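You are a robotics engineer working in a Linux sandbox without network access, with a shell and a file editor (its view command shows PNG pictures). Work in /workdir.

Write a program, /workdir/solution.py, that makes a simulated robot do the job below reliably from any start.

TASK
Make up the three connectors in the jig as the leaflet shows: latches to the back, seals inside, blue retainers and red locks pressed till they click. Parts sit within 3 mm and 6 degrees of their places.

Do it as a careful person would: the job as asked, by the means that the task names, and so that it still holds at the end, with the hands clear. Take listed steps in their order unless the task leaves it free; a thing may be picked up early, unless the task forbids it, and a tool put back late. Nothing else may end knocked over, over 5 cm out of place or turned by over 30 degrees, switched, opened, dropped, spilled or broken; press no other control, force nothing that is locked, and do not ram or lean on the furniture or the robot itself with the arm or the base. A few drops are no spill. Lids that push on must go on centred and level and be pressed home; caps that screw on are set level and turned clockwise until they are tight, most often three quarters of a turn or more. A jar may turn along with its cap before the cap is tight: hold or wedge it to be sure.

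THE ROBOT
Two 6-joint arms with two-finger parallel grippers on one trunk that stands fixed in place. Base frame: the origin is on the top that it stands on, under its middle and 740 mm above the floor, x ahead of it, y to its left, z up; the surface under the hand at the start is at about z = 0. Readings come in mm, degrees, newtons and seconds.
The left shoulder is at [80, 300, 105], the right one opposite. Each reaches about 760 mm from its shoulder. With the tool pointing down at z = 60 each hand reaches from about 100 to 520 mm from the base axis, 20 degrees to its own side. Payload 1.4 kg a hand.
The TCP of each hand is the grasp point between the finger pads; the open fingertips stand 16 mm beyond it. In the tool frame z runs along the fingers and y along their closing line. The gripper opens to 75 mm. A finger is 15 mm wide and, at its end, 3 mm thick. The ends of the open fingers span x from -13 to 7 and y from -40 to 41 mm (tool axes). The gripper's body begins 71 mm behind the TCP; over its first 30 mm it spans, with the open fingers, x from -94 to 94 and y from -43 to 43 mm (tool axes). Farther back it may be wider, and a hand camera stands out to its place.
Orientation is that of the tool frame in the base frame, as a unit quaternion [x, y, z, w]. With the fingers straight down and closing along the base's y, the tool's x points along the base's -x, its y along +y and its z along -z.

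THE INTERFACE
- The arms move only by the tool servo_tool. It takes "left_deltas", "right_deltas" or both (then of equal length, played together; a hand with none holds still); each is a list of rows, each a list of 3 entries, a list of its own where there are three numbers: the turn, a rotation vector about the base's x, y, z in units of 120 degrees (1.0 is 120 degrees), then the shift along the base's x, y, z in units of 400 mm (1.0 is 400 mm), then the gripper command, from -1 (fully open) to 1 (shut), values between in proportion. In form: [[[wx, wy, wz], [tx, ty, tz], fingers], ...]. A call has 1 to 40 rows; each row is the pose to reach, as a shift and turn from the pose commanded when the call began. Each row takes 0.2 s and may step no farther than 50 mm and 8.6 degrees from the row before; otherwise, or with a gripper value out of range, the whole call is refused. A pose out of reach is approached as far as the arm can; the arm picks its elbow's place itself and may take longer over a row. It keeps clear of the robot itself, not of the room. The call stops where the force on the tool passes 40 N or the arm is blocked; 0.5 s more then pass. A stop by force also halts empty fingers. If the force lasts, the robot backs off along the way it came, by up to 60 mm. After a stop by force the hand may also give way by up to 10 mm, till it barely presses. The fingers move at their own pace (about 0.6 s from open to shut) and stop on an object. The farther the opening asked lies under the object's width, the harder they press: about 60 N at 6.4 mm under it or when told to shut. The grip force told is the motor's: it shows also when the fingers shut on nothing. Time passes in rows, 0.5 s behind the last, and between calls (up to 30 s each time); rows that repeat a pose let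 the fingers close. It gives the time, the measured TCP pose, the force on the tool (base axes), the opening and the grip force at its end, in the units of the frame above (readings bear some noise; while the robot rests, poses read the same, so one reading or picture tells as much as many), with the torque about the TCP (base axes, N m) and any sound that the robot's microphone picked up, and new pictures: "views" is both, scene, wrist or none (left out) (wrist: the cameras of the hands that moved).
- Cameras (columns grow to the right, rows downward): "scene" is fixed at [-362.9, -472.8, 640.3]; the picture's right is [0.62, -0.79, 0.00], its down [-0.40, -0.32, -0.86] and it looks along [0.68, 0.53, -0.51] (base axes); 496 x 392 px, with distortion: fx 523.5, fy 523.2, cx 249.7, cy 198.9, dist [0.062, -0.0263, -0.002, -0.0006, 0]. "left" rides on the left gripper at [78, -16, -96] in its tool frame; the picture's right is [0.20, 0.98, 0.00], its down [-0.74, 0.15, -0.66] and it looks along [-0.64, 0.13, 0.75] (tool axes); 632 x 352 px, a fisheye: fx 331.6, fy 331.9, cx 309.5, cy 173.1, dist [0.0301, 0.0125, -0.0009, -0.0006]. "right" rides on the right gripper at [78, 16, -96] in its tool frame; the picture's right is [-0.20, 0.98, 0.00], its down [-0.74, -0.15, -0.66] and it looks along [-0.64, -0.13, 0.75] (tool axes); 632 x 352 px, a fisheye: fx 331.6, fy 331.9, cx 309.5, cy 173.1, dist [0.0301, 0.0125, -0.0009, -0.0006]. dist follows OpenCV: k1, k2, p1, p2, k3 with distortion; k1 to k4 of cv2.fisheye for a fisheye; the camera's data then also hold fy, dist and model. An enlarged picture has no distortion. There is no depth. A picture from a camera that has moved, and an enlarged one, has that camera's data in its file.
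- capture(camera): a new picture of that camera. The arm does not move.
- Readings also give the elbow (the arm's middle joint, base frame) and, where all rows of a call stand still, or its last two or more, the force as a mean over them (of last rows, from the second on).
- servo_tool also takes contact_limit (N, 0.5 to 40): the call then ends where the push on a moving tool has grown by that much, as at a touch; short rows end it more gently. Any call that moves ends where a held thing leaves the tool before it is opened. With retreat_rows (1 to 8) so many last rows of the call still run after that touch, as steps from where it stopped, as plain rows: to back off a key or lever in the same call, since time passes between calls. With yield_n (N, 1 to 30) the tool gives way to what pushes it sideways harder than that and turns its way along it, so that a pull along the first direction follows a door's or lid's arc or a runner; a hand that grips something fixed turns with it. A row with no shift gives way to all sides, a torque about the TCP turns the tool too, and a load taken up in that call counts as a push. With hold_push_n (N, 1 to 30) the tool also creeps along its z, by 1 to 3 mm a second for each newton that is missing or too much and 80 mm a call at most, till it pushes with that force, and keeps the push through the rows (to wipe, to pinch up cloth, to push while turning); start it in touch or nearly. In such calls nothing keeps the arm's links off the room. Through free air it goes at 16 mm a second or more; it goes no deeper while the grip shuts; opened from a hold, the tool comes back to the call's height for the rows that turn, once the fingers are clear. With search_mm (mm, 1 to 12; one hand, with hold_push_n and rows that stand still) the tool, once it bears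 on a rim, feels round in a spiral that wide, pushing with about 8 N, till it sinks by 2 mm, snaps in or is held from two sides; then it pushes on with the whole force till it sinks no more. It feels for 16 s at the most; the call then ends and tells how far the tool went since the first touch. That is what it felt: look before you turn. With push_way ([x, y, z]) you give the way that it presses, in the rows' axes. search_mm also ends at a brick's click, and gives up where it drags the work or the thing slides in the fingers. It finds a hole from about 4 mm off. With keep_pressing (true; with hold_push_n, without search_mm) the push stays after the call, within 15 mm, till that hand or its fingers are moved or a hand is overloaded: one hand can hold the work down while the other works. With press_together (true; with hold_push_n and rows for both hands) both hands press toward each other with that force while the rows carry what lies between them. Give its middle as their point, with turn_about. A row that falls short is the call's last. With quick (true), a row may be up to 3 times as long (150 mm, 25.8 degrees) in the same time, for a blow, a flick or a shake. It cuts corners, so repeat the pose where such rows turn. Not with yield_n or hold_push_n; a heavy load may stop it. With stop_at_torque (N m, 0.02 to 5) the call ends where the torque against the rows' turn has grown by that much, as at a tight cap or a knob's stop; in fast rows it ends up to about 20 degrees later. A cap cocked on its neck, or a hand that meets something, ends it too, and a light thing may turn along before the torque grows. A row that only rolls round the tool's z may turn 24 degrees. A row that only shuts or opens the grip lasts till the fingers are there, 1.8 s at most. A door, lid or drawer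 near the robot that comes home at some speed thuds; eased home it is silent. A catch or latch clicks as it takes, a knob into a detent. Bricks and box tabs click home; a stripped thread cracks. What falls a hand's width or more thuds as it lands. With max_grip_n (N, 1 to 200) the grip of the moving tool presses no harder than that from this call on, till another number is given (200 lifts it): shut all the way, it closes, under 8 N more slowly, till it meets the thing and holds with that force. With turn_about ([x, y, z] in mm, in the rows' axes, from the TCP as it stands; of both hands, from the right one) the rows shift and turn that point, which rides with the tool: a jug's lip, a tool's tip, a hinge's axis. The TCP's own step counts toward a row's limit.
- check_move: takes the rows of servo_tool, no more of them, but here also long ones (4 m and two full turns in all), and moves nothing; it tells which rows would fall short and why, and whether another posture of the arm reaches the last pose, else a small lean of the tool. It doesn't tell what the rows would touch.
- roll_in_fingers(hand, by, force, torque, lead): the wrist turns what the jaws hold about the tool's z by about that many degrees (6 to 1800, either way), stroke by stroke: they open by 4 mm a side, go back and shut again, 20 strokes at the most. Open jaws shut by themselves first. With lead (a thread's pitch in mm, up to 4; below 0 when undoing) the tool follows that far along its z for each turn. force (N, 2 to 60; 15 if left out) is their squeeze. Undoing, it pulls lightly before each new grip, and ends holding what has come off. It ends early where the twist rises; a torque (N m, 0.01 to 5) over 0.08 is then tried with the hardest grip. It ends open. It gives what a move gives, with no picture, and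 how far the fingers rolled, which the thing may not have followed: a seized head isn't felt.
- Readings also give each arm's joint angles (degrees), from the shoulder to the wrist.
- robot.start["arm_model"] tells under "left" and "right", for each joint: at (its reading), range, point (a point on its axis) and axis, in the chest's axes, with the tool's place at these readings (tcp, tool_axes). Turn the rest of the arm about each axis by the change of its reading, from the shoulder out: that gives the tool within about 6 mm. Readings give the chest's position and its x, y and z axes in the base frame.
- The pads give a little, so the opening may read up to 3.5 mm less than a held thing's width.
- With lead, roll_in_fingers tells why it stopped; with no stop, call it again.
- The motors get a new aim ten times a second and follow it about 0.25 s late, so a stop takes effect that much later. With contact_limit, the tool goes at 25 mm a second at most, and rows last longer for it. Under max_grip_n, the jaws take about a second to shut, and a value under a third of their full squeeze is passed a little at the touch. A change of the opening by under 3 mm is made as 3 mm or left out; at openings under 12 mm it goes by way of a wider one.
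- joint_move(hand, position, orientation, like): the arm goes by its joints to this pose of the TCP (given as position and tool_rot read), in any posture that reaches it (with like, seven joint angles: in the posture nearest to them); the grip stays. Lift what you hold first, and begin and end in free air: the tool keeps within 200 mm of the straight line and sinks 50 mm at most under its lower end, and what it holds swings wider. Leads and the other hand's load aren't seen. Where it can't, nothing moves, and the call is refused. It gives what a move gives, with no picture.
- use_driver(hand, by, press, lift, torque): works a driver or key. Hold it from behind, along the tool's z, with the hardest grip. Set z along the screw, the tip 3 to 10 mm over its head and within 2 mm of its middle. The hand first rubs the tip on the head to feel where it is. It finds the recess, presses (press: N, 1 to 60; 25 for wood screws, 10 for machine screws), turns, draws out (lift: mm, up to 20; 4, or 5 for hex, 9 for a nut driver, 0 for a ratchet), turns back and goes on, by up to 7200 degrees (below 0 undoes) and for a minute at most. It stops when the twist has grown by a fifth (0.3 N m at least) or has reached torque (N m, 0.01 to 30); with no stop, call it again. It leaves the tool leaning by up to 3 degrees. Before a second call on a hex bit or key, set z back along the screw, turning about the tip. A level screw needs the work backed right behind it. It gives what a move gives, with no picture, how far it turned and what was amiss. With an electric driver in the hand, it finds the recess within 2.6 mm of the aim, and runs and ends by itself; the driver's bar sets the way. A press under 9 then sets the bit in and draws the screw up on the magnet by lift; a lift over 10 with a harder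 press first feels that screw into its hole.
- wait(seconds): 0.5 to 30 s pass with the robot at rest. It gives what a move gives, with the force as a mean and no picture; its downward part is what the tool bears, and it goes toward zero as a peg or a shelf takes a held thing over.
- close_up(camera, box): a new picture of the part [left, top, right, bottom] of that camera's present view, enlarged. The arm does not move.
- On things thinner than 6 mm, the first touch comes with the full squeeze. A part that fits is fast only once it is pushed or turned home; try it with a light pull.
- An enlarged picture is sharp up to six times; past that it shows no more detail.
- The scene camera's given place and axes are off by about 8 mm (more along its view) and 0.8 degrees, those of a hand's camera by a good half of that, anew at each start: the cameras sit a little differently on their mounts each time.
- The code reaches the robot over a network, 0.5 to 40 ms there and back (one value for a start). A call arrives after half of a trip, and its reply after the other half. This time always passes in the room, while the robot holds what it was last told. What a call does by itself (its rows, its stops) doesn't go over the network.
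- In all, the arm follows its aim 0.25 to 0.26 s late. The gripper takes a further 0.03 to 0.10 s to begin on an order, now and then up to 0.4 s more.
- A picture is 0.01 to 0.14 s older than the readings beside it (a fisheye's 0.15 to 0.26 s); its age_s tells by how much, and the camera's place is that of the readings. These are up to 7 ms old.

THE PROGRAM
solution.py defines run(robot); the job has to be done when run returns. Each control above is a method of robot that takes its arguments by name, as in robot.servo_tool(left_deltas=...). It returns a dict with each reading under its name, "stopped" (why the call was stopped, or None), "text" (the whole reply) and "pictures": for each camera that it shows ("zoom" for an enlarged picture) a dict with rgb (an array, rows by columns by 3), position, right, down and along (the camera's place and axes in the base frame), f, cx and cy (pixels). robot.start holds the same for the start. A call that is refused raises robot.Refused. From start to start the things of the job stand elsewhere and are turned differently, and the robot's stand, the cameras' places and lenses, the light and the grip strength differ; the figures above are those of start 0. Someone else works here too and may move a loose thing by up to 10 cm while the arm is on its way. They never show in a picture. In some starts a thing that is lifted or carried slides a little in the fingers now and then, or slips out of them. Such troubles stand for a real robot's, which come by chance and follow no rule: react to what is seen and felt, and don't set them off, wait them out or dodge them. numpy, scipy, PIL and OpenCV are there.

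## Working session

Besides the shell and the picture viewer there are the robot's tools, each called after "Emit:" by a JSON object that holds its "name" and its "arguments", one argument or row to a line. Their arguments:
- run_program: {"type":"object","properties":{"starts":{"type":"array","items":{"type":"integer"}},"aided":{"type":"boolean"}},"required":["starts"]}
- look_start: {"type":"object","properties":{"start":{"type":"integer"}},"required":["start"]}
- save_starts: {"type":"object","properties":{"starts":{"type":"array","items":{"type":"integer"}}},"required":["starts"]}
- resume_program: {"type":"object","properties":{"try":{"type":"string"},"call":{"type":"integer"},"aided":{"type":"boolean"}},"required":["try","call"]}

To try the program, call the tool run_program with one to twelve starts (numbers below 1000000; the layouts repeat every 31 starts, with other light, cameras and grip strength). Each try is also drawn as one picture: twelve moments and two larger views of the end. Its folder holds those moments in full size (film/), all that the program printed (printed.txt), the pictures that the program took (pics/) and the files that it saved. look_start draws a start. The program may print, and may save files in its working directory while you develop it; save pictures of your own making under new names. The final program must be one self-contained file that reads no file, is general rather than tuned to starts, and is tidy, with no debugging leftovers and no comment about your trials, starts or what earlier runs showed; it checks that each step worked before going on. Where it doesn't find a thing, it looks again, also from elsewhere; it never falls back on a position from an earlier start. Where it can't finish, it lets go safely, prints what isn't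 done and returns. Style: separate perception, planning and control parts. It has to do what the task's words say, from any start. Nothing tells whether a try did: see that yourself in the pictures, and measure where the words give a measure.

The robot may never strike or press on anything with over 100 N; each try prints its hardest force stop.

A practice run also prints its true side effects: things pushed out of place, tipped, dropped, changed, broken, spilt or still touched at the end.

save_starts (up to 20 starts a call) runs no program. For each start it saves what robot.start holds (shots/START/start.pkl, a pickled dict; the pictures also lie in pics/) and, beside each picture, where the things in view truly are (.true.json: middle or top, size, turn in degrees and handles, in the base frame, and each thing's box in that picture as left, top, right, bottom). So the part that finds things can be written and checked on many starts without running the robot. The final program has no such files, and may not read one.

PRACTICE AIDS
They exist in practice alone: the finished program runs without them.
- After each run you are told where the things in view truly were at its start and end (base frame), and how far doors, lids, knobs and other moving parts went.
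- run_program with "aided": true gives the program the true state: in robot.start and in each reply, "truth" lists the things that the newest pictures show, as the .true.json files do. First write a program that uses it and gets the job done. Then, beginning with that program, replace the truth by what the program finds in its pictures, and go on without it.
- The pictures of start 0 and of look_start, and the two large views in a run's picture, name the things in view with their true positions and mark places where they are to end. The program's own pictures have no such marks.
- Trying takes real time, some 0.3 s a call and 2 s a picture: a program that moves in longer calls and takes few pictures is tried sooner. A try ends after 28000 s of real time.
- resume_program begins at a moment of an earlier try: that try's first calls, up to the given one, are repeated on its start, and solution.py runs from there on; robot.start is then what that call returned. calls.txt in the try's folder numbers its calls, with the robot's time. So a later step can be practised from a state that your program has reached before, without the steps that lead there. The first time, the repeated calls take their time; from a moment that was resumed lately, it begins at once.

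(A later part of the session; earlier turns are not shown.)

View /workdir/tmp/a.png

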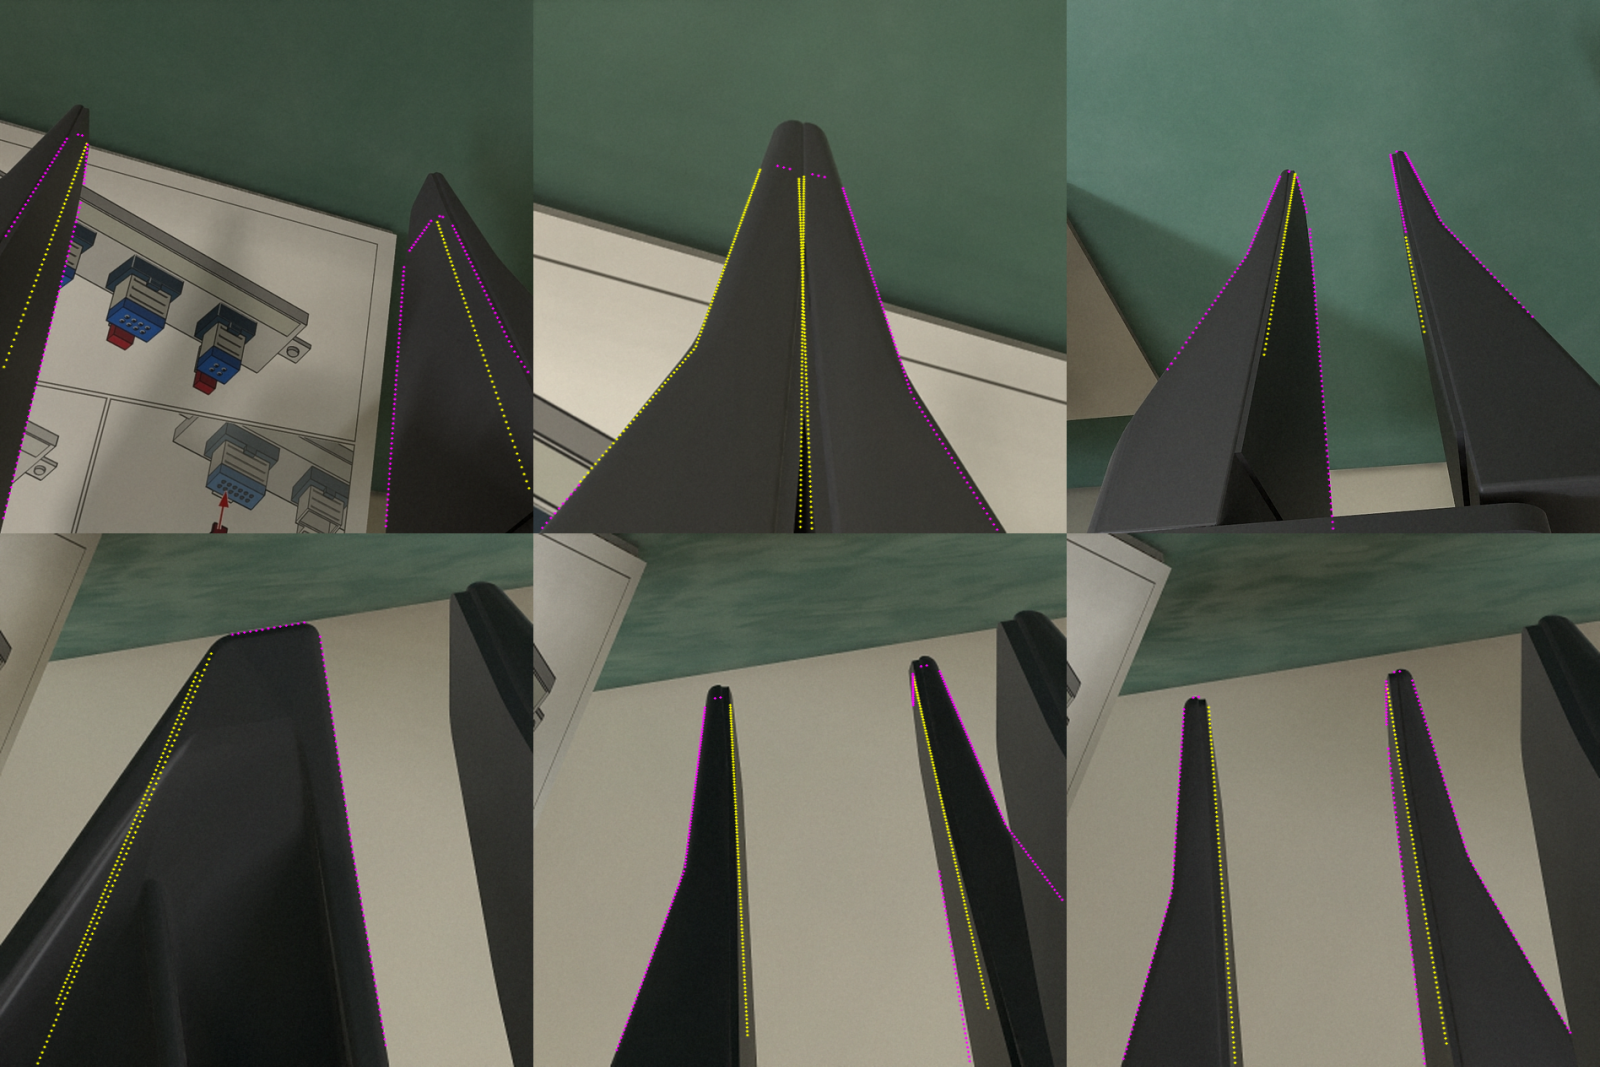

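```bash
cd /workdir && ls -la . dev runs tmp | head -150
```

```text
.:
total 48
drwxr-xr-x  8 agent agent 4096 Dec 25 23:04 .
drwxr-xr-x 22 root  root  4096 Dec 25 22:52 ..
drwxr-xr-x  2 agent agent 4096 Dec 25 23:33 dev
drwxr-xr-x  2 agent agent 4096 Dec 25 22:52 pics
drwxr-xr-x 13 agent agent 4096 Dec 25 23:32 runs
drwxr-xr-x 22 agent agent 4096 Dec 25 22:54 shots
-rw-r--r--  1 agent agent 8494 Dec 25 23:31 solution.py
drwxr-xr-x  3 agent agent 4096 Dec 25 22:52 start0
drwxr-xr-x  2 agent agent 4096 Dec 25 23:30 tmp

dev:
total 92
drwxr-xr-x 2 agent agent  4096 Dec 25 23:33 .
drwxr-xr-x 8 agent agent  4096 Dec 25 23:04 ..
-rw-r--r-- 1 agent agent  1110 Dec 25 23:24 an1.py
-rw-r--r-- 1 agent agent  1985 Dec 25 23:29 an2.py
-rw-r--r-- 1 agent agent  2359 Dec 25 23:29 an3.py
-rw-r--r-- 1 agent agent  2932 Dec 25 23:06 base0.py
-rw-r--r-- 1 agent agent   855 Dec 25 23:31 base1.py
-rw-r--r-- 1 agent agent  2155 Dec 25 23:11 cal1.py
-rw-r--r-- 1 agent agent  3056 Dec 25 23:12 cal2.py
-rw-r--r-- 1 agent agent  2127 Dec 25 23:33 cal3.py
-rw-r--r-- 1 agent agent  1457 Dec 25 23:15 kin_test.py
-rw-r--r-- 1 agent agent   744 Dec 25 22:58 mont.py
-rw-r--r-- 1 agent agent  1823 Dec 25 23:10 p0_head.py
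-rw-r--r-- 1 agent agent  6609 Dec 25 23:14 p1_shape.py
-rw-r--r-- 1 agent agent  2308 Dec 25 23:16 p2_kin.py
-rw-r--r-- 1 agent agent 12610 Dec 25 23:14 p3_vision.py
-rw-r--r-- 1 agent agent  4132 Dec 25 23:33 shapes_cal.py
-rw-r--r-- 1 agent agent   808 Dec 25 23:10 tools.py

runs:
total 52
drwxr-xr-x 13 agent agent 4096 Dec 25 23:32 .
drwxr-xr-x  8 agent agent 4096 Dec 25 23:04 ..
drwxr-xr-x  3 agent agent 4096 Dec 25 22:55 002_start1
drwxr-xr-x  4 agent agent 4096 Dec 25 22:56 003_start12
drwxr-xr-x  4 agent agent 4096 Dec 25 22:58 004_start0
drwxr-xr-x  4 agent agent 4096 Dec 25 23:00 005_start0
drwxr-xr-x  4 agent agent 4096 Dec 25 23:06 006_start0
drwxr-xr-x  4 agent agent 4096 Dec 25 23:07 007_start0
drwxr-xr-x  4 agent agent 4096 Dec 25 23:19 008_start0
drwxr-xr-x  4 agent agent 4096 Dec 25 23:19 008_start14
drwxr-xr-x  4 agent agent 4096 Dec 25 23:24 009_start0
drwxr-xr-x  4 agent agent 4096 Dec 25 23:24 009_start14
drwxr-xr-x  4 agent agent 4096 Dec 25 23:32 010_start0

tmp:
total 21252
drwxr-xr-x 2 agent agent     4096 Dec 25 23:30 .
drwxr-xr-x 8 agent agent     4096 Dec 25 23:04 ..
-rw-r--r-- 1 agent agent  2090729 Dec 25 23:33 a.png
-rw-r--r-- 1 agent agent   846119 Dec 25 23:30 an2.pkl
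-rw-r--r-- 1 agent agent  2890306 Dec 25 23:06 b.png
-rw-r--r-- 1 agent agent     6750 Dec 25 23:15 cal1.pkl
-rw-r--r-- 1 agent agent 10785002 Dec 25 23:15 ims.pkl
-rw-r--r-- 1 agent agent     2042 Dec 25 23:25 jf.pkl
-rw-r--r-- 1 agent agent  2591201 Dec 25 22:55 m0.png
-rw-r--r-- 1 agent agent  2519708 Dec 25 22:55 m1.png
-rw-r--r-- 1 agent agent     1558 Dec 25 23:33 par.json
```

```bash
cd /workdir && cat dev/p0_head.py dev/p1_shape.py dev/p2_kin.py
```

```text
"""Make up the three connectors in the jig as the leaflet shows.

The file has four parts: geometry (the shapes of the things), perception (finding those shapes in
pictures), planning (kinematics, grasps and clearances) and control (the arms and the job's steps).
Lengths are in mm, angles in degrees; poses are 4 x 4 matrices.
"""
import cv2
import numpy as np
from scipy.spatial import ConvexHull
from scipy.spatial.transform import Rotation

X, Y, Z = np.eye(3)


def turn(axis, degrees):
    return Rotation.from_rotvec(np.asarray(axis, float) * degrees, degrees=True).as_matrix()


def rotvec(rot):
    return Rotation.from_matrix(rot).as_rotvec(degrees=True)


def pose(position=(0, 0, 0), rot=np.eye(3)):
    out = np.eye(4)
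    out[:3, :3], out[:3, 3] = rot, position
    return out


def inverse(frame):
    return pose(-frame[:3, :3].T @ frame[:3, 3], frame[:3, :3].T)


def apply(frame, points):
    return np.asarray(points, float) @ frame[:3, :3].T + frame[:3, 3]


def nudged(frame, shift=(0, 0, 0), spin=(0, 0, 0), about=None):
    """The pose turned by a rotation vector about a point (its origin by default), then shifted."""
    about = frame[:3, 3] if about is None else about
    rot = turn(spin, 1.0)
    return pose(rot @ (frame[:3, 3] - about) + about + shift, rot @ frame[:3, :3])


def difference(goal, frame):
    """The shift and the rotation vector that take frame to goal."""
    return goal[:3, 3] - frame[:3, 3], rotvec(goal[:3, :3] @ frame[:3, :3].T)


def length(vector):
    return float(np.linalg.norm(vector))


def unit(vectors):
    return vectors / (np.linalg.norm(vectors, axis=-1, keepdims=True) + 1e-12)


def heading(vector):
    return float(np.degrees(np.arctan2(vector[1], vector[0])))


def wrap(degrees, period=360.0):
    return (degrees + period / 2) % period - period / 2


# ======================================================================================== geometry

class Shape:
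    """A thing's edges, to be matched in pictures, and its convex solids, which hide edges."""

    def __init__(self, colour):
        self.colour = colour
        self.rows, self.solids, self.corners = [], [], []

    def edge(self, a, b, face1, face2, radius=0.0, weight=1.0, outline=True, soft=False):
        self.rows.append(np.r_[a, b, face1, face2, radius, weight, outline, soft or radius > 0.35])

    def solid(self, corners):
        self.corners.append(np.asarray(corners, float))
        self.solids.append(np.unique(ConvexHull(corners).equations.round(5), axis=0))

    def slab(self, low, high):
        self.solid([[x, y, z] for x in (low[0], high[0]) for y in (low[1], high[1]) for z in (low[2], high[2])])

    def box(self, middle, size, radius=0.0, skip=(), solid=True, weight=1.0):
        """A box with rounded edges, less the edges of the faces in skip, given as (axis, sign)."""
        middle, half = np.asarray(middle, float), np.asarray(size, float) / 2
        axes = np.eye(3)
        for i in range(3):
            j, k = (i + 1) % 3, (i + 2) % 3
            for sj in (-1, 1):
                for sk in (-1, 1):
                    if (j, sj) not in skip and (k, sk) not in skip:
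                        centre = middle + sj * (half[j] - radius) * axes[j] + sk * (half[k] - radius) * axes[k]
                        reach = (half[i] - radius) * axes[i]
                        self.edge(centre - reach, centre + reach, sj * axes[j], sk * axes[k], radius, weight)
        if solid:
            self.slab(middle - half + 0.3 * radius, middle + half - 0.3 * radius)

    def loft(self, sections):
        """A convex block through rectangles, each given as (width, depth, height), from the bottom up."""
        signs = np.array([[1, 1], [-1, 1], [-1, -1], [1, -1]])
        rings = np.array([np.c_[signs * (w / 2, d / 2), np.full(4, h)] for w, d, h in sections])
        faces = unit(np.cross(np.roll(rings, -1, axis=1)[:-1] - rings[:-1], rings[1:] - rings[:-1]))
        faces = np.concatenate([np.tile(-Z, (1, 4, 1)), faces, np.tile(Z, (1, 4, 1))])
        for level, ring in enumerate(rings):
            for i in range(4):
                self.edge(ring[i], ring[(i + 1) % 4], faces[level, i], faces[level + 1, i], 0.0, soft=True)
                if level:
                    self.edge(rings[level - 1, i], ring[i], faces[level, i - 1], faces[level, i], 0.0, soft=True)
        self.solid(rings.reshape(-1, 3))

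    def socket(self, y, outer, inner, bottom, floor, top, chamfer, x=0.0, skip=()):
        """A box that is open at the top, with a chamfered mouth."""
        middle = np.array([x, y, 0.0])
        self.box((x, y, (bottom + top) / 2), (*outer, top - bottom), 0.2, skip, solid=False)
        if floor > bottom:
            self.slab((x - outer[0] / 2, y - outer[1] / 2, bottom), (x + outer[0] / 2, y + outer[1] / 2, floor))
        for i, out, side in ((0, X, Y), (0, -X, Y), (1, Y, X), (1, -Y, X)):
            gap, span = inner[i] / 2, inner[1 - i] / 2
            slope = unit(Z - out)
            for offset, height, faces, weight in ((chamfer, top, (Z, slope), 0.5), (0, top - chamfer, (slope, -out), 1.0)):
                centre = middle + out * (gap + offset) + Z * height
                self.edge(centre - side * span, centre + side * span, *faces, weight=weight, outline=False)
            section = ((gap, floor), (gap, top - chamfer), (gap + chamfer, top), (outer[i] / 2, top), (outer[i] / 2, floor))
            self.solid([middle + out * r + Z * h + side * s * outer[1 - i] / 2 for r, h in section for s in (-1, 1)])

    def holes(self, columns, pitch, radius, height):
        """The two rows of dark wire holes on a face that looks up."""
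        angles = np.linspace(0, 2 * np.pi, 9)
        ring = radius * 1.05 * np.c_[np.cos(angles), np.sin(angles), 0 * angles]
        for column in np.arange(columns) - (columns - 1) / 2:
            for row in (-0.5, 0.5):
                points = ring + (column * pitch[0], row * pitch[1], height)
                    self.edge(a, b, Z, Z, weight=0.6, outline=False)

    def finish(self):
        rows = np.array(self.rows).reshape(-1, 16)
        self.a, self.b, self.face1, self.face2 = (rows[:, i:i + 3] for i in (0, 3, 6, 9))
        self.radius, self.weight, self.outline, self.soft = rows[:, 12], rows[:, 13], rows[:, 14] > 0, rows[:, 15] > 0
        most = max(len(planes) for planes in self.solids)
        self.planes = np.array([np.resize(planes, (most, 4)) for planes in self.solids])
        self.points = np.vstack(self.corners)
        self.low, self.high = self.points.min(axis=0), self.points.max(axis=0)
        self.middle = (self.low + self.high) / 2
        return self

    def hides(self, points, eye, margin=-0.12):
        """Which of the points lie behind a solid, grown by the margin, as seen from the eye."""
        normals = self.planes[:, :, :3].reshape(-1, 3)
        shape = (len(points), *self.planes.shape[:2])
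        height = (points @ normals.T + self.planes[:, :, 3].ravel() - margin).reshape(shape)
        rate = ((eye - points) @ normals.T).reshape(shape)
        cut = -height / np.where(np.abs(rate) < 1e-9, 1e-9, rate)
        enter = np.where(rate <= -1e-9, cut, 0.0).max(axis=2)
        leave = np.where(rate > -1e-9, cut, 1.0).min(axis=2)
        return (np.maximum(enter, 0) < np.minimum(leave, 1)).any(axis=1)

    def on_edges(self, index, share, eye):
        """Points on edges, their outward normals, and whether the edge shows and is a contour."""
        points = self.a[index] + (self.b - self.a)[index] * share[:, None]
        tangent, sight = unit(self.b - self.a)[index], unit(eye - points)
        face1, face2 = self.face1[index], self.face2[index]
        lit1, lit2 = (face1 * sight).sum(axis=1), (face2 * sight).sum(axis=1)
        contour = (lit1 > 0) != (lit2 > 0)
        across = unit(np.cross(tangent, sight))
        across *= np.sign((across * (face1 + face2)).sum(axis=1, keepdims=True) + 1e-9)
        normal = np.where(contour[:, None], across, unit(face1 + face2))
        shows = np.maximum(lit1, lit2) > 0.05
        return points + normal * self.radius[index, None], tangent, across, shows, contour

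    def samples(self, spacing):
        counts = np.maximum(1, np.round(np.linalg.norm(self.b - self.a, axis=1) / spacing)).astype(int)
        return np.repeat(np.arange(len(counts)), counts), np.concatenate([(np.arange(n) + 0.5) / n for n in counts])


class Chain:
    """The six turning joints of one arm."""
    JOINTS = [0, 1, 3, 4, 5, 6]

    def __init__(self, start, hand):
        model = start["arm_model"][hand]
        chest = pose(start["chest position"], np.array(start["chest axes"]).T)
        self.home = np.array(model["at"])[self.JOINTS]
        self.limits = np.array(model["range"])[self.JOINTS]
        self.points = apply(chest, np.array(model["point"])[self.JOINTS])
        self.axes = unit(np.array(model["axis"])[self.JOINTS] @ chest[:3, :3].T)
        self.tool = chest @ pose(model["tcp"], Rotation.from_matrix(np.array(model["tool_axes"]).T).as_matrix())
        self.cross = np.cross(np.eye(3)[None], self.axes[:, None])

    def links(self, joints):
        """How each link has moved from its place at the start."""
        angles = np.radians(joints - self.home)[:, None, None]
        rots = np.eye(3) + np.sin(angles) * self.cross + (1 - np.cos(angles)) * self.cross @ self.cross
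        frames, frame = [], np.eye(4)
        for rot, point in zip(rots, self.points):
            frame = frame @ pose(point - rot @ point, rot)
            frames.append(frame)
        return np.array(frames)

    def forward(self, joints):
        return self.links(joints)[-1] @ self.tool

    def jacobian(self, joints):
        """The tool's pose, and its shift and turn for a degree of each joint."""
        links = self.links(joints)
        tool = links[-1] @ self.tool
        axes = np.einsum("jab,jb->ja", links[:, :3, :3], self.axes)
        points = np.einsum("jab,jb->ja", links[:, :3, :3], self.points) + links[:, :3, 3]
        return tool, np.c_[np.radians(np.cross(axes, tool[:3, 3] - points)), axes].T

    def solve(self, goal, seed):
        """The joints near the seed that reach the goal, or None."""
        joints, gain = np.array(seed, float), np.array([1, 1, 1, 4, 4, 4.0])
        for _ in range(30):
            tool, jacobian = self.jacobian(joints)
            error = np.concatenate(difference(goal, tool)) * gain
            if length(error) < 0.01:
                return joints
            jacobian = jacobian * gain[:, None]
            step = np.linalg.solve(jacobian.T @ jacobian + 0.02 * np.eye(6), jacobian.T @ error)
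            joints += step * min(1.0, 25 / np.abs(step).max())
        return None
```

```bash
cd /workdir && cat dev/p3_vision.py dev/shapes_cal.py
```

```text
# ====================================================================================== perception

class View:
    """A picture with its camera. The frame is the camera's pose: x right, y down, z along."""

    def __init__(self, picture, frame=None):
        self.rgb = picture["rgb"].astype(np.float32)
        axes = np.array([picture["right"], picture["down"], picture["along"]], float).T
        self.frame = pose(picture["position"], Rotation.from_matrix(axes).as_matrix()) if frame is None else frame
        self.focal = np.array([picture["f"], picture.get("fy", picture["f"])])
        self.centre = np.array([picture["cx"], picture["cy"]])
        self.model, self.dist = picture.get("model"), np.array(picture.get("dist", ()), float)
        self.size = np.array(self.rgb.shape[1::-1])
        self.smooth = cv2.GaussianBlur(self.rgb, (0, 0), 0.9)
        self.blockers, self.cache = [], {}

    @property
    def eye(self):
        return self.frame[:3, 3]

    def project(self, points):
        local = apply(inverse(self.frame), np.atleast_2d(points))
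        flat = local[:, :2] / np.maximum(local[:, 2:], 1e-3)
        k = self.dist
        if self.model == "fisheye":
            angle = np.arctan2(np.linalg.norm(local[:, :2], axis=1), local[:, 2]).clip(0, 1.6)[:, None]
            flat = unit(local[:, :2]) * angle * (1 + sum(k[i] * angle ** (2 * i + 2) for i in range(4)))
        elif self.model:
            x, y = flat.T
            r2 = np.minimum(x * x + y * y, 1.5)
            gain = 1 + k[0] * r2 + k[1] * r2 ** 2 + k[4] * r2 ** 3
            flat = np.c_[x * gain + 2 * k[2] * x * y + k[3] * (r2 + 2 * x * x),
                         y * gain + 2 * k[3] * x * y + k[2] * (r2 + 2 * y * y)]
        return flat * self.focal + self.centre

    def rays(self, pixels):
        flat = (np.atleast_2d(pixels).astype(float) - self.centre) / self.focal
        if self.model:
            undo = cv2.fisheye.undistortPoints if self.model == "fisheye" else cv2.undistortPoints
            flat = undo(flat[:, None], np.eye(3), self.dist)[:, 0]
        return unit(np.c_[flat, np.ones(len(flat))]) @ self.frame[:3, :3].T

    def on_level(self, pixels, height):
        rays = self.rays(pixels)
        return self.eye + rays * ((height - self.eye[2]) / np.minimum(rays[:, 2:], -1e-3))

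    def holds(self, pixels, border=0):
        return ((pixels >= border) & (pixels <= self.size - 1 - border)).all(axis=-1)

    def scale(self, point):
        """Pixels to the millimetre at a point."""
        pixels = self.project([point, point + self.frame[:3, 0], point + self.frame[:3, 1]])
        return float(np.linalg.norm(pixels[1:] - pixels[0], axis=1).mean())

    def blocked(self, points):
        hidden = np.zeros(len(points), bool)
        for shape, frame, margin in self.blockers:
            back = inverse(frame)
            hidden |= shape.hides(apply(back, points), apply(back, self.eye), margin)
        return hidden

    def tint(self, colour):
        """How much each pixel looks like the colour, from 0 to 1."""
        if colour not in self.cache:
            self.cache[colour] = likeness(self.smooth, colour)
        return self.cache[colour]


def ramp(value, zero, one):
    return np.clip((value - zero) / (one - zero), 0, 1)


def likeness(rgb, colour):
    red, green, blue = np.moveaxis(np.log(rgb + 6), -1, 0)
    warm, cool, light = red - green, blue - green, rgb.max(axis=-1)
    if colour == "orange":
        share = ramp(warm, 0.15, 0.35) * ramp(cool, -0.2, -0.4)
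    elif colour == "red":
        share = ramp(warm, 0.25, 0.5) * ramp(cool, -0.4, -0.2)
    elif colour == "blue":
        share = ramp(cool, 0.12, 0.28) * ramp(cool - warm, 0.45, 0.8)
    elif colour == "slate":
        share = ramp(cool, -0.06, 0.06) * ramp(cool - warm, 0.1, 0.3)
    elif colour == "white":
        share = ramp(warm, -0.16, -0.06) * ramp(warm, 0.35, 0.22) * ramp(cool, -0.5, -0.35) * ramp(light, 55, 90)
    else:
        share = ramp(np.abs(warm), 0.2, 0.1) * ramp(light, 110, 80)
    return share.astype(np.float32)


def sample(image, pixels):
    flat = pixels.astype(np.float32).reshape(len(pixels), -1, 2)
    values = cv2.remap(image, flat, None, cv2.INTER_LINEAR, borderMode=cv2.BORDER_REPLICATE)
    return values.reshape(pixels.shape[:-1] + image.shape[2:])


class Outline:
    """Points on the edges of a shape that a view should show, with their normals in the picture."""

    def __init__(self, view, shape, frame, step=9.0):
        eye = apply(inverse(frame), view.eye)
        spacing = step / view.scale(view.eye + view.rays(view.size / 2)[0] * length(eye - shape.middle))
        index, share = shape.samples(max(spacing, 0.5))
        local, tangent, across, shows, contour = shape.on_edges(index, share, eye)
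        points = apply(frame, local)
        pixels = view.project(points)
        along = view.project(apply(frame, local + 0.1 * tangent)) - pixels
        keep = shows & view.holds(pixels, 3) & (np.linalg.norm(along, axis=1) > 0.025 * step / spacing)
        keep[keep] = ~shape.hides(local[keep], eye) & ~view.blocked(points[keep])
        self.index, self.share, self.local, self.pixels = index[keep], share[keep], local[keep], pixels[keep]
        self.along = unit(along[keep])
        normal = self.along[:, ::-1] * (1, -1)
        outward = view.project(apply(frame, self.local + 0.1 * across[keep])) - self.pixels
        self.normal = normal * np.sign((normal * outward).sum(axis=1, keepdims=True) + 1e-12)
        beyond = self.local + 0.4 * across[keep]
        beyond += unit(beyond - eye) * 2 * length(shape.high - shape.low)
        self.rim = (contour & shape.outline[index])[keep] & ~shape.hides(beyond, eye, 0.0)
        soft = ~contour[keep] & shape.soft[self.index]
        self.weight = shape.weight[self.index] * np.where(self.rim, 1.0, np.where(soft, 0.08, 0.6))

    def __len__(self):
        return len(self.index)


def edge_candidates(view, outline, colour, reach):
    """Along each normal: where the picture has edges (offsets in pixels) and how fit each one is."""
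    steps = np.arange(-reach - 4, reach + 5, dtype=float)
    line = outline.pixels[:, None] + outline.normal[:, None] * steps[None, :, None]
    profile = sum(sample(view.smooth, line + outline.along[:, None] * s) for s in (-2, 0, 2)) / 3
    slope = (profile[:, 2:] - profile[:, :-2]) / 2
    grey = slope.mean(axis=2, keepdims=True)
    strength = np.sqrt(grey[..., 0] ** 2 + 2 * ((slope - grey) ** 2).sum(axis=2))
    before, peak, after = strength[:, 2:-4], strength[:, 3:-3], strength[:, 4:-2]
    offsets = steps[4:-4] + np.clip((after - before) / (2 * (2 * peak - before - after) + 1e-6), -0.5, 0.5)
    contrast = peak / (profile[:, 4:-4].mean(axis=2) + 40)
    fitness = ((peak >= before) & (peak > after)) * ramp(contrast, 0.008, 0.05)
    like = likeness(profile, colour)
    inside, outside = like[:, 1:-7], like[:, 7:-1]
    rim = 0.1 + 0.9 * inside * (1 - 0.6 * outside)
    return offsets, fitness * np.where(outline.rim[:, None], rim, 1.0)


class Fit:
    """A shape's pose as found in pictures; score is the share of its edges that were found."""

    def __init__(self, shape, frame, score=0.0, support=0.0):
        self.shape, self.frame, self.score, self.support = shape, frame, score, support


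def refine(views, shape, start, reach=(14, 6, 3), slack=(10.0, 6.0), prior=None):
    """Move a shape till its edges lie on those of the pictures; slack is the prior's (mm, degrees)."""
    prior = start if prior is None else prior
    stiffness = 1 / np.concatenate([np.broadcast_to(s, 3) for s in slack]) ** 2
    frame, score, support = start, 0.0, 0.0
    for span in reach:
        sets = []
        for view in views:
            outline = Outline(view, shape, frame)
            if len(outline) > 5:
                sets.append((view, outline, *edge_candidates(view, outline, shape.colour, span)))
        if not sets:
            return Fit(shape, frame)
        for sigma in np.geomspace(span / 2, max(span / 6, 0.7), 5):
            pivot = apply(frame, shape.middle)
            error = np.r_[pivot - apply(prior, shape.middle), difference(frame, prior)[1]]
            normal, pull = np.diag(stiffness), -stiffness * error
            found = support = 0.0
            for view, outline, offsets, fitness in sets:
                points = apply(frame, outline.local)
                pixels = view.project(points)
                gaps = offsets - ((pixels - outline.pixels) * outline.normal).sum(axis=1)[:, None]
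                odds = fitness * np.exp(-0.5 * (gaps / sigma) ** 2)
                total = odds.sum(axis=1)
                gap = (odds * gaps).sum(axis=1) / (total + 1e-9)
                trust = 0.15 * outline.weight * total / (total + 0.15) / sigma ** 2
                rate = np.stack([((view.project(points + 0.1 * axis) - pixels) * outline.normal).sum(axis=1)
                                 for axis in np.eye(3)], axis=1) / 0.1
                jacobian = np.c_[rate, np.radians(np.cross(points - pivot, rate))]
                normal += jacobian.T @ (jacobian * trust[:, None])
                pull += jacobian.T @ (trust * gap)
                near = (fitness * np.exp(-0.5 * (gaps / 1.5) ** 2)).max(axis=1)
                found += (outline.weight * ramp(near, 0.05, 0.3)).sum()
                support += outline.weight.sum()
            step = np.linalg.solve(normal, pull)
            frame, score = nudged(frame, step[:3], step[3:], pivot), found / support
    return Fit(shape, frame, score, support)


def silhouette(view, shape, frame, shrink=1):
    mask = np.zeros(tuple(view.size[::-1] // shrink), np.uint8)
    for corners in shape.corners:
        pixels = (view.project(apply(frame, corners)).clip(-4000, 4000) + 0.5) / shrink - 0.5
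        cv2.fillConvexPoly(mask, cv2.convexHull(np.round(pixels * 8).astype(np.int32)), 1, shift=3)
    return mask


def edge_maps(view, shrink):
    """Edge strength of the reduced picture across each of eight directions."""
    if shrink not in view.cache:
        small = cv2.resize(view.smooth, tuple(view.size // shrink), interpolation=cv2.INTER_AREA)
        small = np.log(small + 25)
        small = 2.0 * small - 1.4 * small.mean(axis=2, keepdims=True)
        dx, dy = (cv2.Sobel(small, cv2.CV_32F, *order, scale=1 / 8) for order in ((1, 0), (0, 1)))
        full = np.sqrt((dx ** 2 + dy ** 2).sum(axis=2)) + 1e-6
        maps = []
        for angle in np.arange(8) * np.pi / 8:
            part = np.linalg.norm(dx * np.cos(angle) + dy * np.sin(angle), axis=2)
            strength = (ramp(full, 0.01, 0.08) * (part / full) ** 6).astype(np.float32)
            maps.append(cv2.GaussianBlur(strength, (0, 0), 0.9))
        view.cache[shrink] = maps
    return view.cache[shrink]


def sweep(view, shape, guess, radius):
    """Slide a shape across the picture, by up to radius mm, to where edges and colour fit best."""
    middle = apply(guess, shape.middle)
    scale = view.scale(middle)
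    shrink = int(np.clip(round(scale * 0.7), 1, 6))
    blockers, view.blockers = view.blockers, []
    outline = Outline(view, shape, guess, 2.5 * shrink)
    view.blockers = blockers
    if len(outline) < 10:
        return Fit(shape, guess)
    reach = int(radius * scale / shrink) + 1
    pad = reach + 4
    key = (shape.colour, shrink, pad)
    if key not in view.cache:
        tint = cv2.resize(view.tint(shape.colour), tuple(view.size // shrink), interpolation=cv2.INTER_AREA)
        view.cache[key] = [np.pad(m, pad) for m in edge_maps(view, shrink) + [tint]]
    maps = view.cache[key]

    def window(image, pixel):
        column, row = np.round(pixel).astype(int) + pad
        return image[row - reach:row + reach + 1, column - reach:column + reach + 1]

    total = np.zeros((2 * reach + 1,) * 2, np.float32)
    bins = np.round(np.arctan2(outline.normal[:, 1], outline.normal[:, 0]) * 8 / np.pi).astype(int) % 8
    for pixel, normal, direction, weight, rim in zip((outline.pixels + 0.5) / shrink - 0.5, outline.normal, bins,
                                                     outline.weight, outline.rim):
        total += weight * window(maps[direction], pixel)
        if rim:
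            total += weight * 0.5 * (window(maps[8], pixel - 2 * normal) - 0.7 * window(maps[8], pixel + 2 * normal))
    row, column = np.unravel_index(total.argmax(), total.shape)
    ray = view.rays(view.project(middle) + np.array([column - reach, row - reach]) * shrink)[0]
    shift = view.eye + ray * length(middle - view.eye) - middle
    return Fit(shape, nudged(guess, shift), float(total.max() / (outline.weight.sum() + 5)))
PAR=dict(
 h_fw=6.,h_fd=6.,h_fh=12.,h_cw=6.,h_cd=6.,h_ch=1.,h_floor=19.,h_lw0=16.,h_lw1=18.5,h_lw2=21.,h_ld=14.,h_lz0=12.,h_lz1=36.,h_sw0=8.5,h_sw1=11.,h_sw2=13.5,h_sd=3.5,h_sc=1.2,h_sy=18.,h_px0=6.67,h_px1=6.,h_px2=5.71,h_py=7.,h_dr=1.8,h_D=22.,h_H=36.,h_W=26.,
 s_W=19.,s_D=15.,s_H=10.,s_c0=1.2,s_z0=1.2,s_c1=1.2,s_z1=1.2,h_fr=0.8,s_px0=6.4,s_px1=5.8,s_px2=5.55,s_py=7.,s_dr=1.2,
 r_W=26.,r_D=22.,r_H=14.5,r_cap=9.,r_r=1.,r_pw=19.,r_pd=15.,r_px0=6.67,r_px1=6.,r_px2=5.71,r_py=7.,r_dr=1.8,
 l_w0=14.,l_w1=16.5,l_w2=19.,l_t=9.,l_h=15.,l_L=28.,l_tw0=8.,l_tw1=10.5,l_tw2=13.,l_tt=3.,l_r=1.,l_tr=.5,
 n_ow=36.,n_od=32.,n_iw=21.,n_id=17.,n_h=12.,n_c=1.2,n_x0=-70.,n_x2=70.,n_y=0.,
 p_x0=-110.,p_x1=115.,p_y0=-45.,p_y1=32.,p_h=12.,
)
def housing(i,p):
    s=Shape('white'); W=p['h_W']+10*i; D=p['h_D']
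    s.box((0,0,p['h_fh']/2),(W-p['h_fw'],D-p['h_fd'],p['h_fh']),p['h_fr'],skip=((2,1),))
    s.socket(0,(W,D),(W-p['h_cw'],D-p['h_cd']),p['h_fh'],p['h_floor'],p['h_H'],p['h_ch'])
    s.socket(D/2+p['h_ld']/2,(p['h_lw%d'%i],p['h_ld']),(p['h_sw%d'%i],p['h_sd']),p['h_lz0'],p['h_floor'],p['h_lz1'],p['h_sc'],skip=((1,-1),))
    s.holes(2+2*i,(p['h_px%d'%i],p['h_py']),p['h_dr'],p['h_floor']+.1)
    return s.finish()
def seal(i,p):
    s=Shape('orange'); W,D,H=p['s_W']+10*i,p['s_D'],p['s_H']; s.loft([(W-2*p['s_c0'],D-2*p['s_c0'],0),(W,D,p['s_z0']),(W,D,H-p['s_z1']),(W-2*p['s_c1'],D-2*p['s_c1'],H)])
    s.holes(2+2*i,(p['s_px%d'%i],p['s_py']),p['s_dr'],p['s_H']); return s.finish()
def retainer(i,p):
    s=Shape('blue'); h=p['r_H']-p['r_cap']
    s.box((0,0,h+p['r_cap']/2),(p['r_W']+10*i,p['r_D'],p['r_cap']),p['r_r'])
    s.box((0,0,h/2),(p['r_pw']+10*i,p['r_pd'],h),0.5,skip=((2,1),))
    s.holes(2+2*i,(p['r_px%d'%i],p['r_py']),p['r_dr'],p['r_H']); return s.finish()
def lock(i,p):
    s=Shape('red'); t=p['l_L']-p['l_h']
    s.box((0,0,t+p['l_h']/2),(p['l_w%d'%i],p['l_t'],p['l_h']),p['l_r'])
    s.box((0,0,t/2),(p['l_tw%d'%i],p['l_tt'],t),p['l_tr'],skip=((2,1),)); return s.finish()
def nest(i,p):
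    s=Shape('slate'); s.socket(0,(p['n_ow']+10*i,p['n_od']),(p['n_iw']+10*i,p['n_id']),0,0,p['n_h'],p['n_c']); 
    s.slab((-5,-p['n_od']/2,p['n_h']),(5,-p['n_od']/2+5,p['n_h']+4))
    return s.finish()
BUILD=dict(housing=housing,seal=seal,retainer=retainer,lock=lock,nest=nest)
PAR.update(j_x0=-72.,j_x2=82.,j_ow=34.66,j_od=34.66,j_iw=22.8,j_id=16.8,j_h=12.7,j_c=1.05,j_px0=-108.,j_px1=122.,j_py0=-43.,j_py1=33.,j_ph=12.)
def jig(i,p):
    s=Shape('slate')
    for k,x in enumerate((p['j_x0'],0,p['j_x2'])):
        s.socket(0,(p['j_ow']+10*k,p['j_od']),(p['j_iw']+10*k,p['j_id']),0,0,p['j_h'],p['j_c'],x=x)
        s.slab((x-5,-p['j_od']/2,p['j_h']),(x+5,-p['j_od']/2+5,p['j_h']+4))
    if i:
        n=len(s.rows)
        s.box(((p['j_px0']+p['j_px1'])/2,(p['j_py0']+p['j_py1'])/2,-p['j_ph']/2),(p['j_px1']-p['j_px0'],p['j_py1']-p['j_py0'],p['j_ph']),0.3,weight=.5)
        for r in s.rows[n:]: r[14]=0
    return s.finish()
BUILD['jig']=jig
PAR.update(f_x0=-5.5,f_slope=.51,f_t0=2.3,f_t1=6.5,f_zk=-11.,f_t2=20.,f_toe=.02,f_r=0.6,f_xs=0.,f_y0=0.,f_cr=1.0)
def fingers(w,p):
    s=Shape('dark')
    for sg in (-1,1):
        def ring(z,t):
            far=p['f_x0']-p['f_slope']*(16-z); yi=w/2+p['f_y0']+p['f_toe']*(16-z); near=7+p['f_xs']*(16-z)
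            return np.array([[near,sg*yi,z],[near,sg*(yi+t),z],[far,sg*(yi+t),z],[far,sg*yi,z]])
        rings=[ring(16,p['f_t0']),ring(p['f_zk'],p['f_t1']),ring(-45,p['f_t1']+(p['f_t2']-p['f_t1'])*(45+p['f_zk'])/(62+p['f_zk']))]
        N=np.array([X,sg*Y,unit(np.array([-1,0,p['f_slope']])),-sg*Y]); r=p['f_r']
        for lv in (0,1):
            s.solid(np.vstack(rings[lv:lv+2]))
            for k in range(4):
                n1,n2=N[k-1],N[k]; a,b=rings[lv][k],rings[lv+1][k]
                if lv==0: a=a+(b-a)*.06
                s.edge(a-r*(n1+n2),b-r*(n1+n2),n1,n2,r,1. if lv==0 else .5,soft=True)
        r=p['f_cr']
        for k in range(4):
            a,b=rings[0][k],rings[0][(k+1)%4]; n=N[k]; q=.25 if k%2==0 else .1; o=r*(n+Z)/(1+n@Z)
            s.edge(a+(b-a)*q-o,b+(a-b)*q-o,n,Z,r,8. if k==0 else 1.,soft=True)
    return s.finish()
BUILD['fingers']=fingers
```

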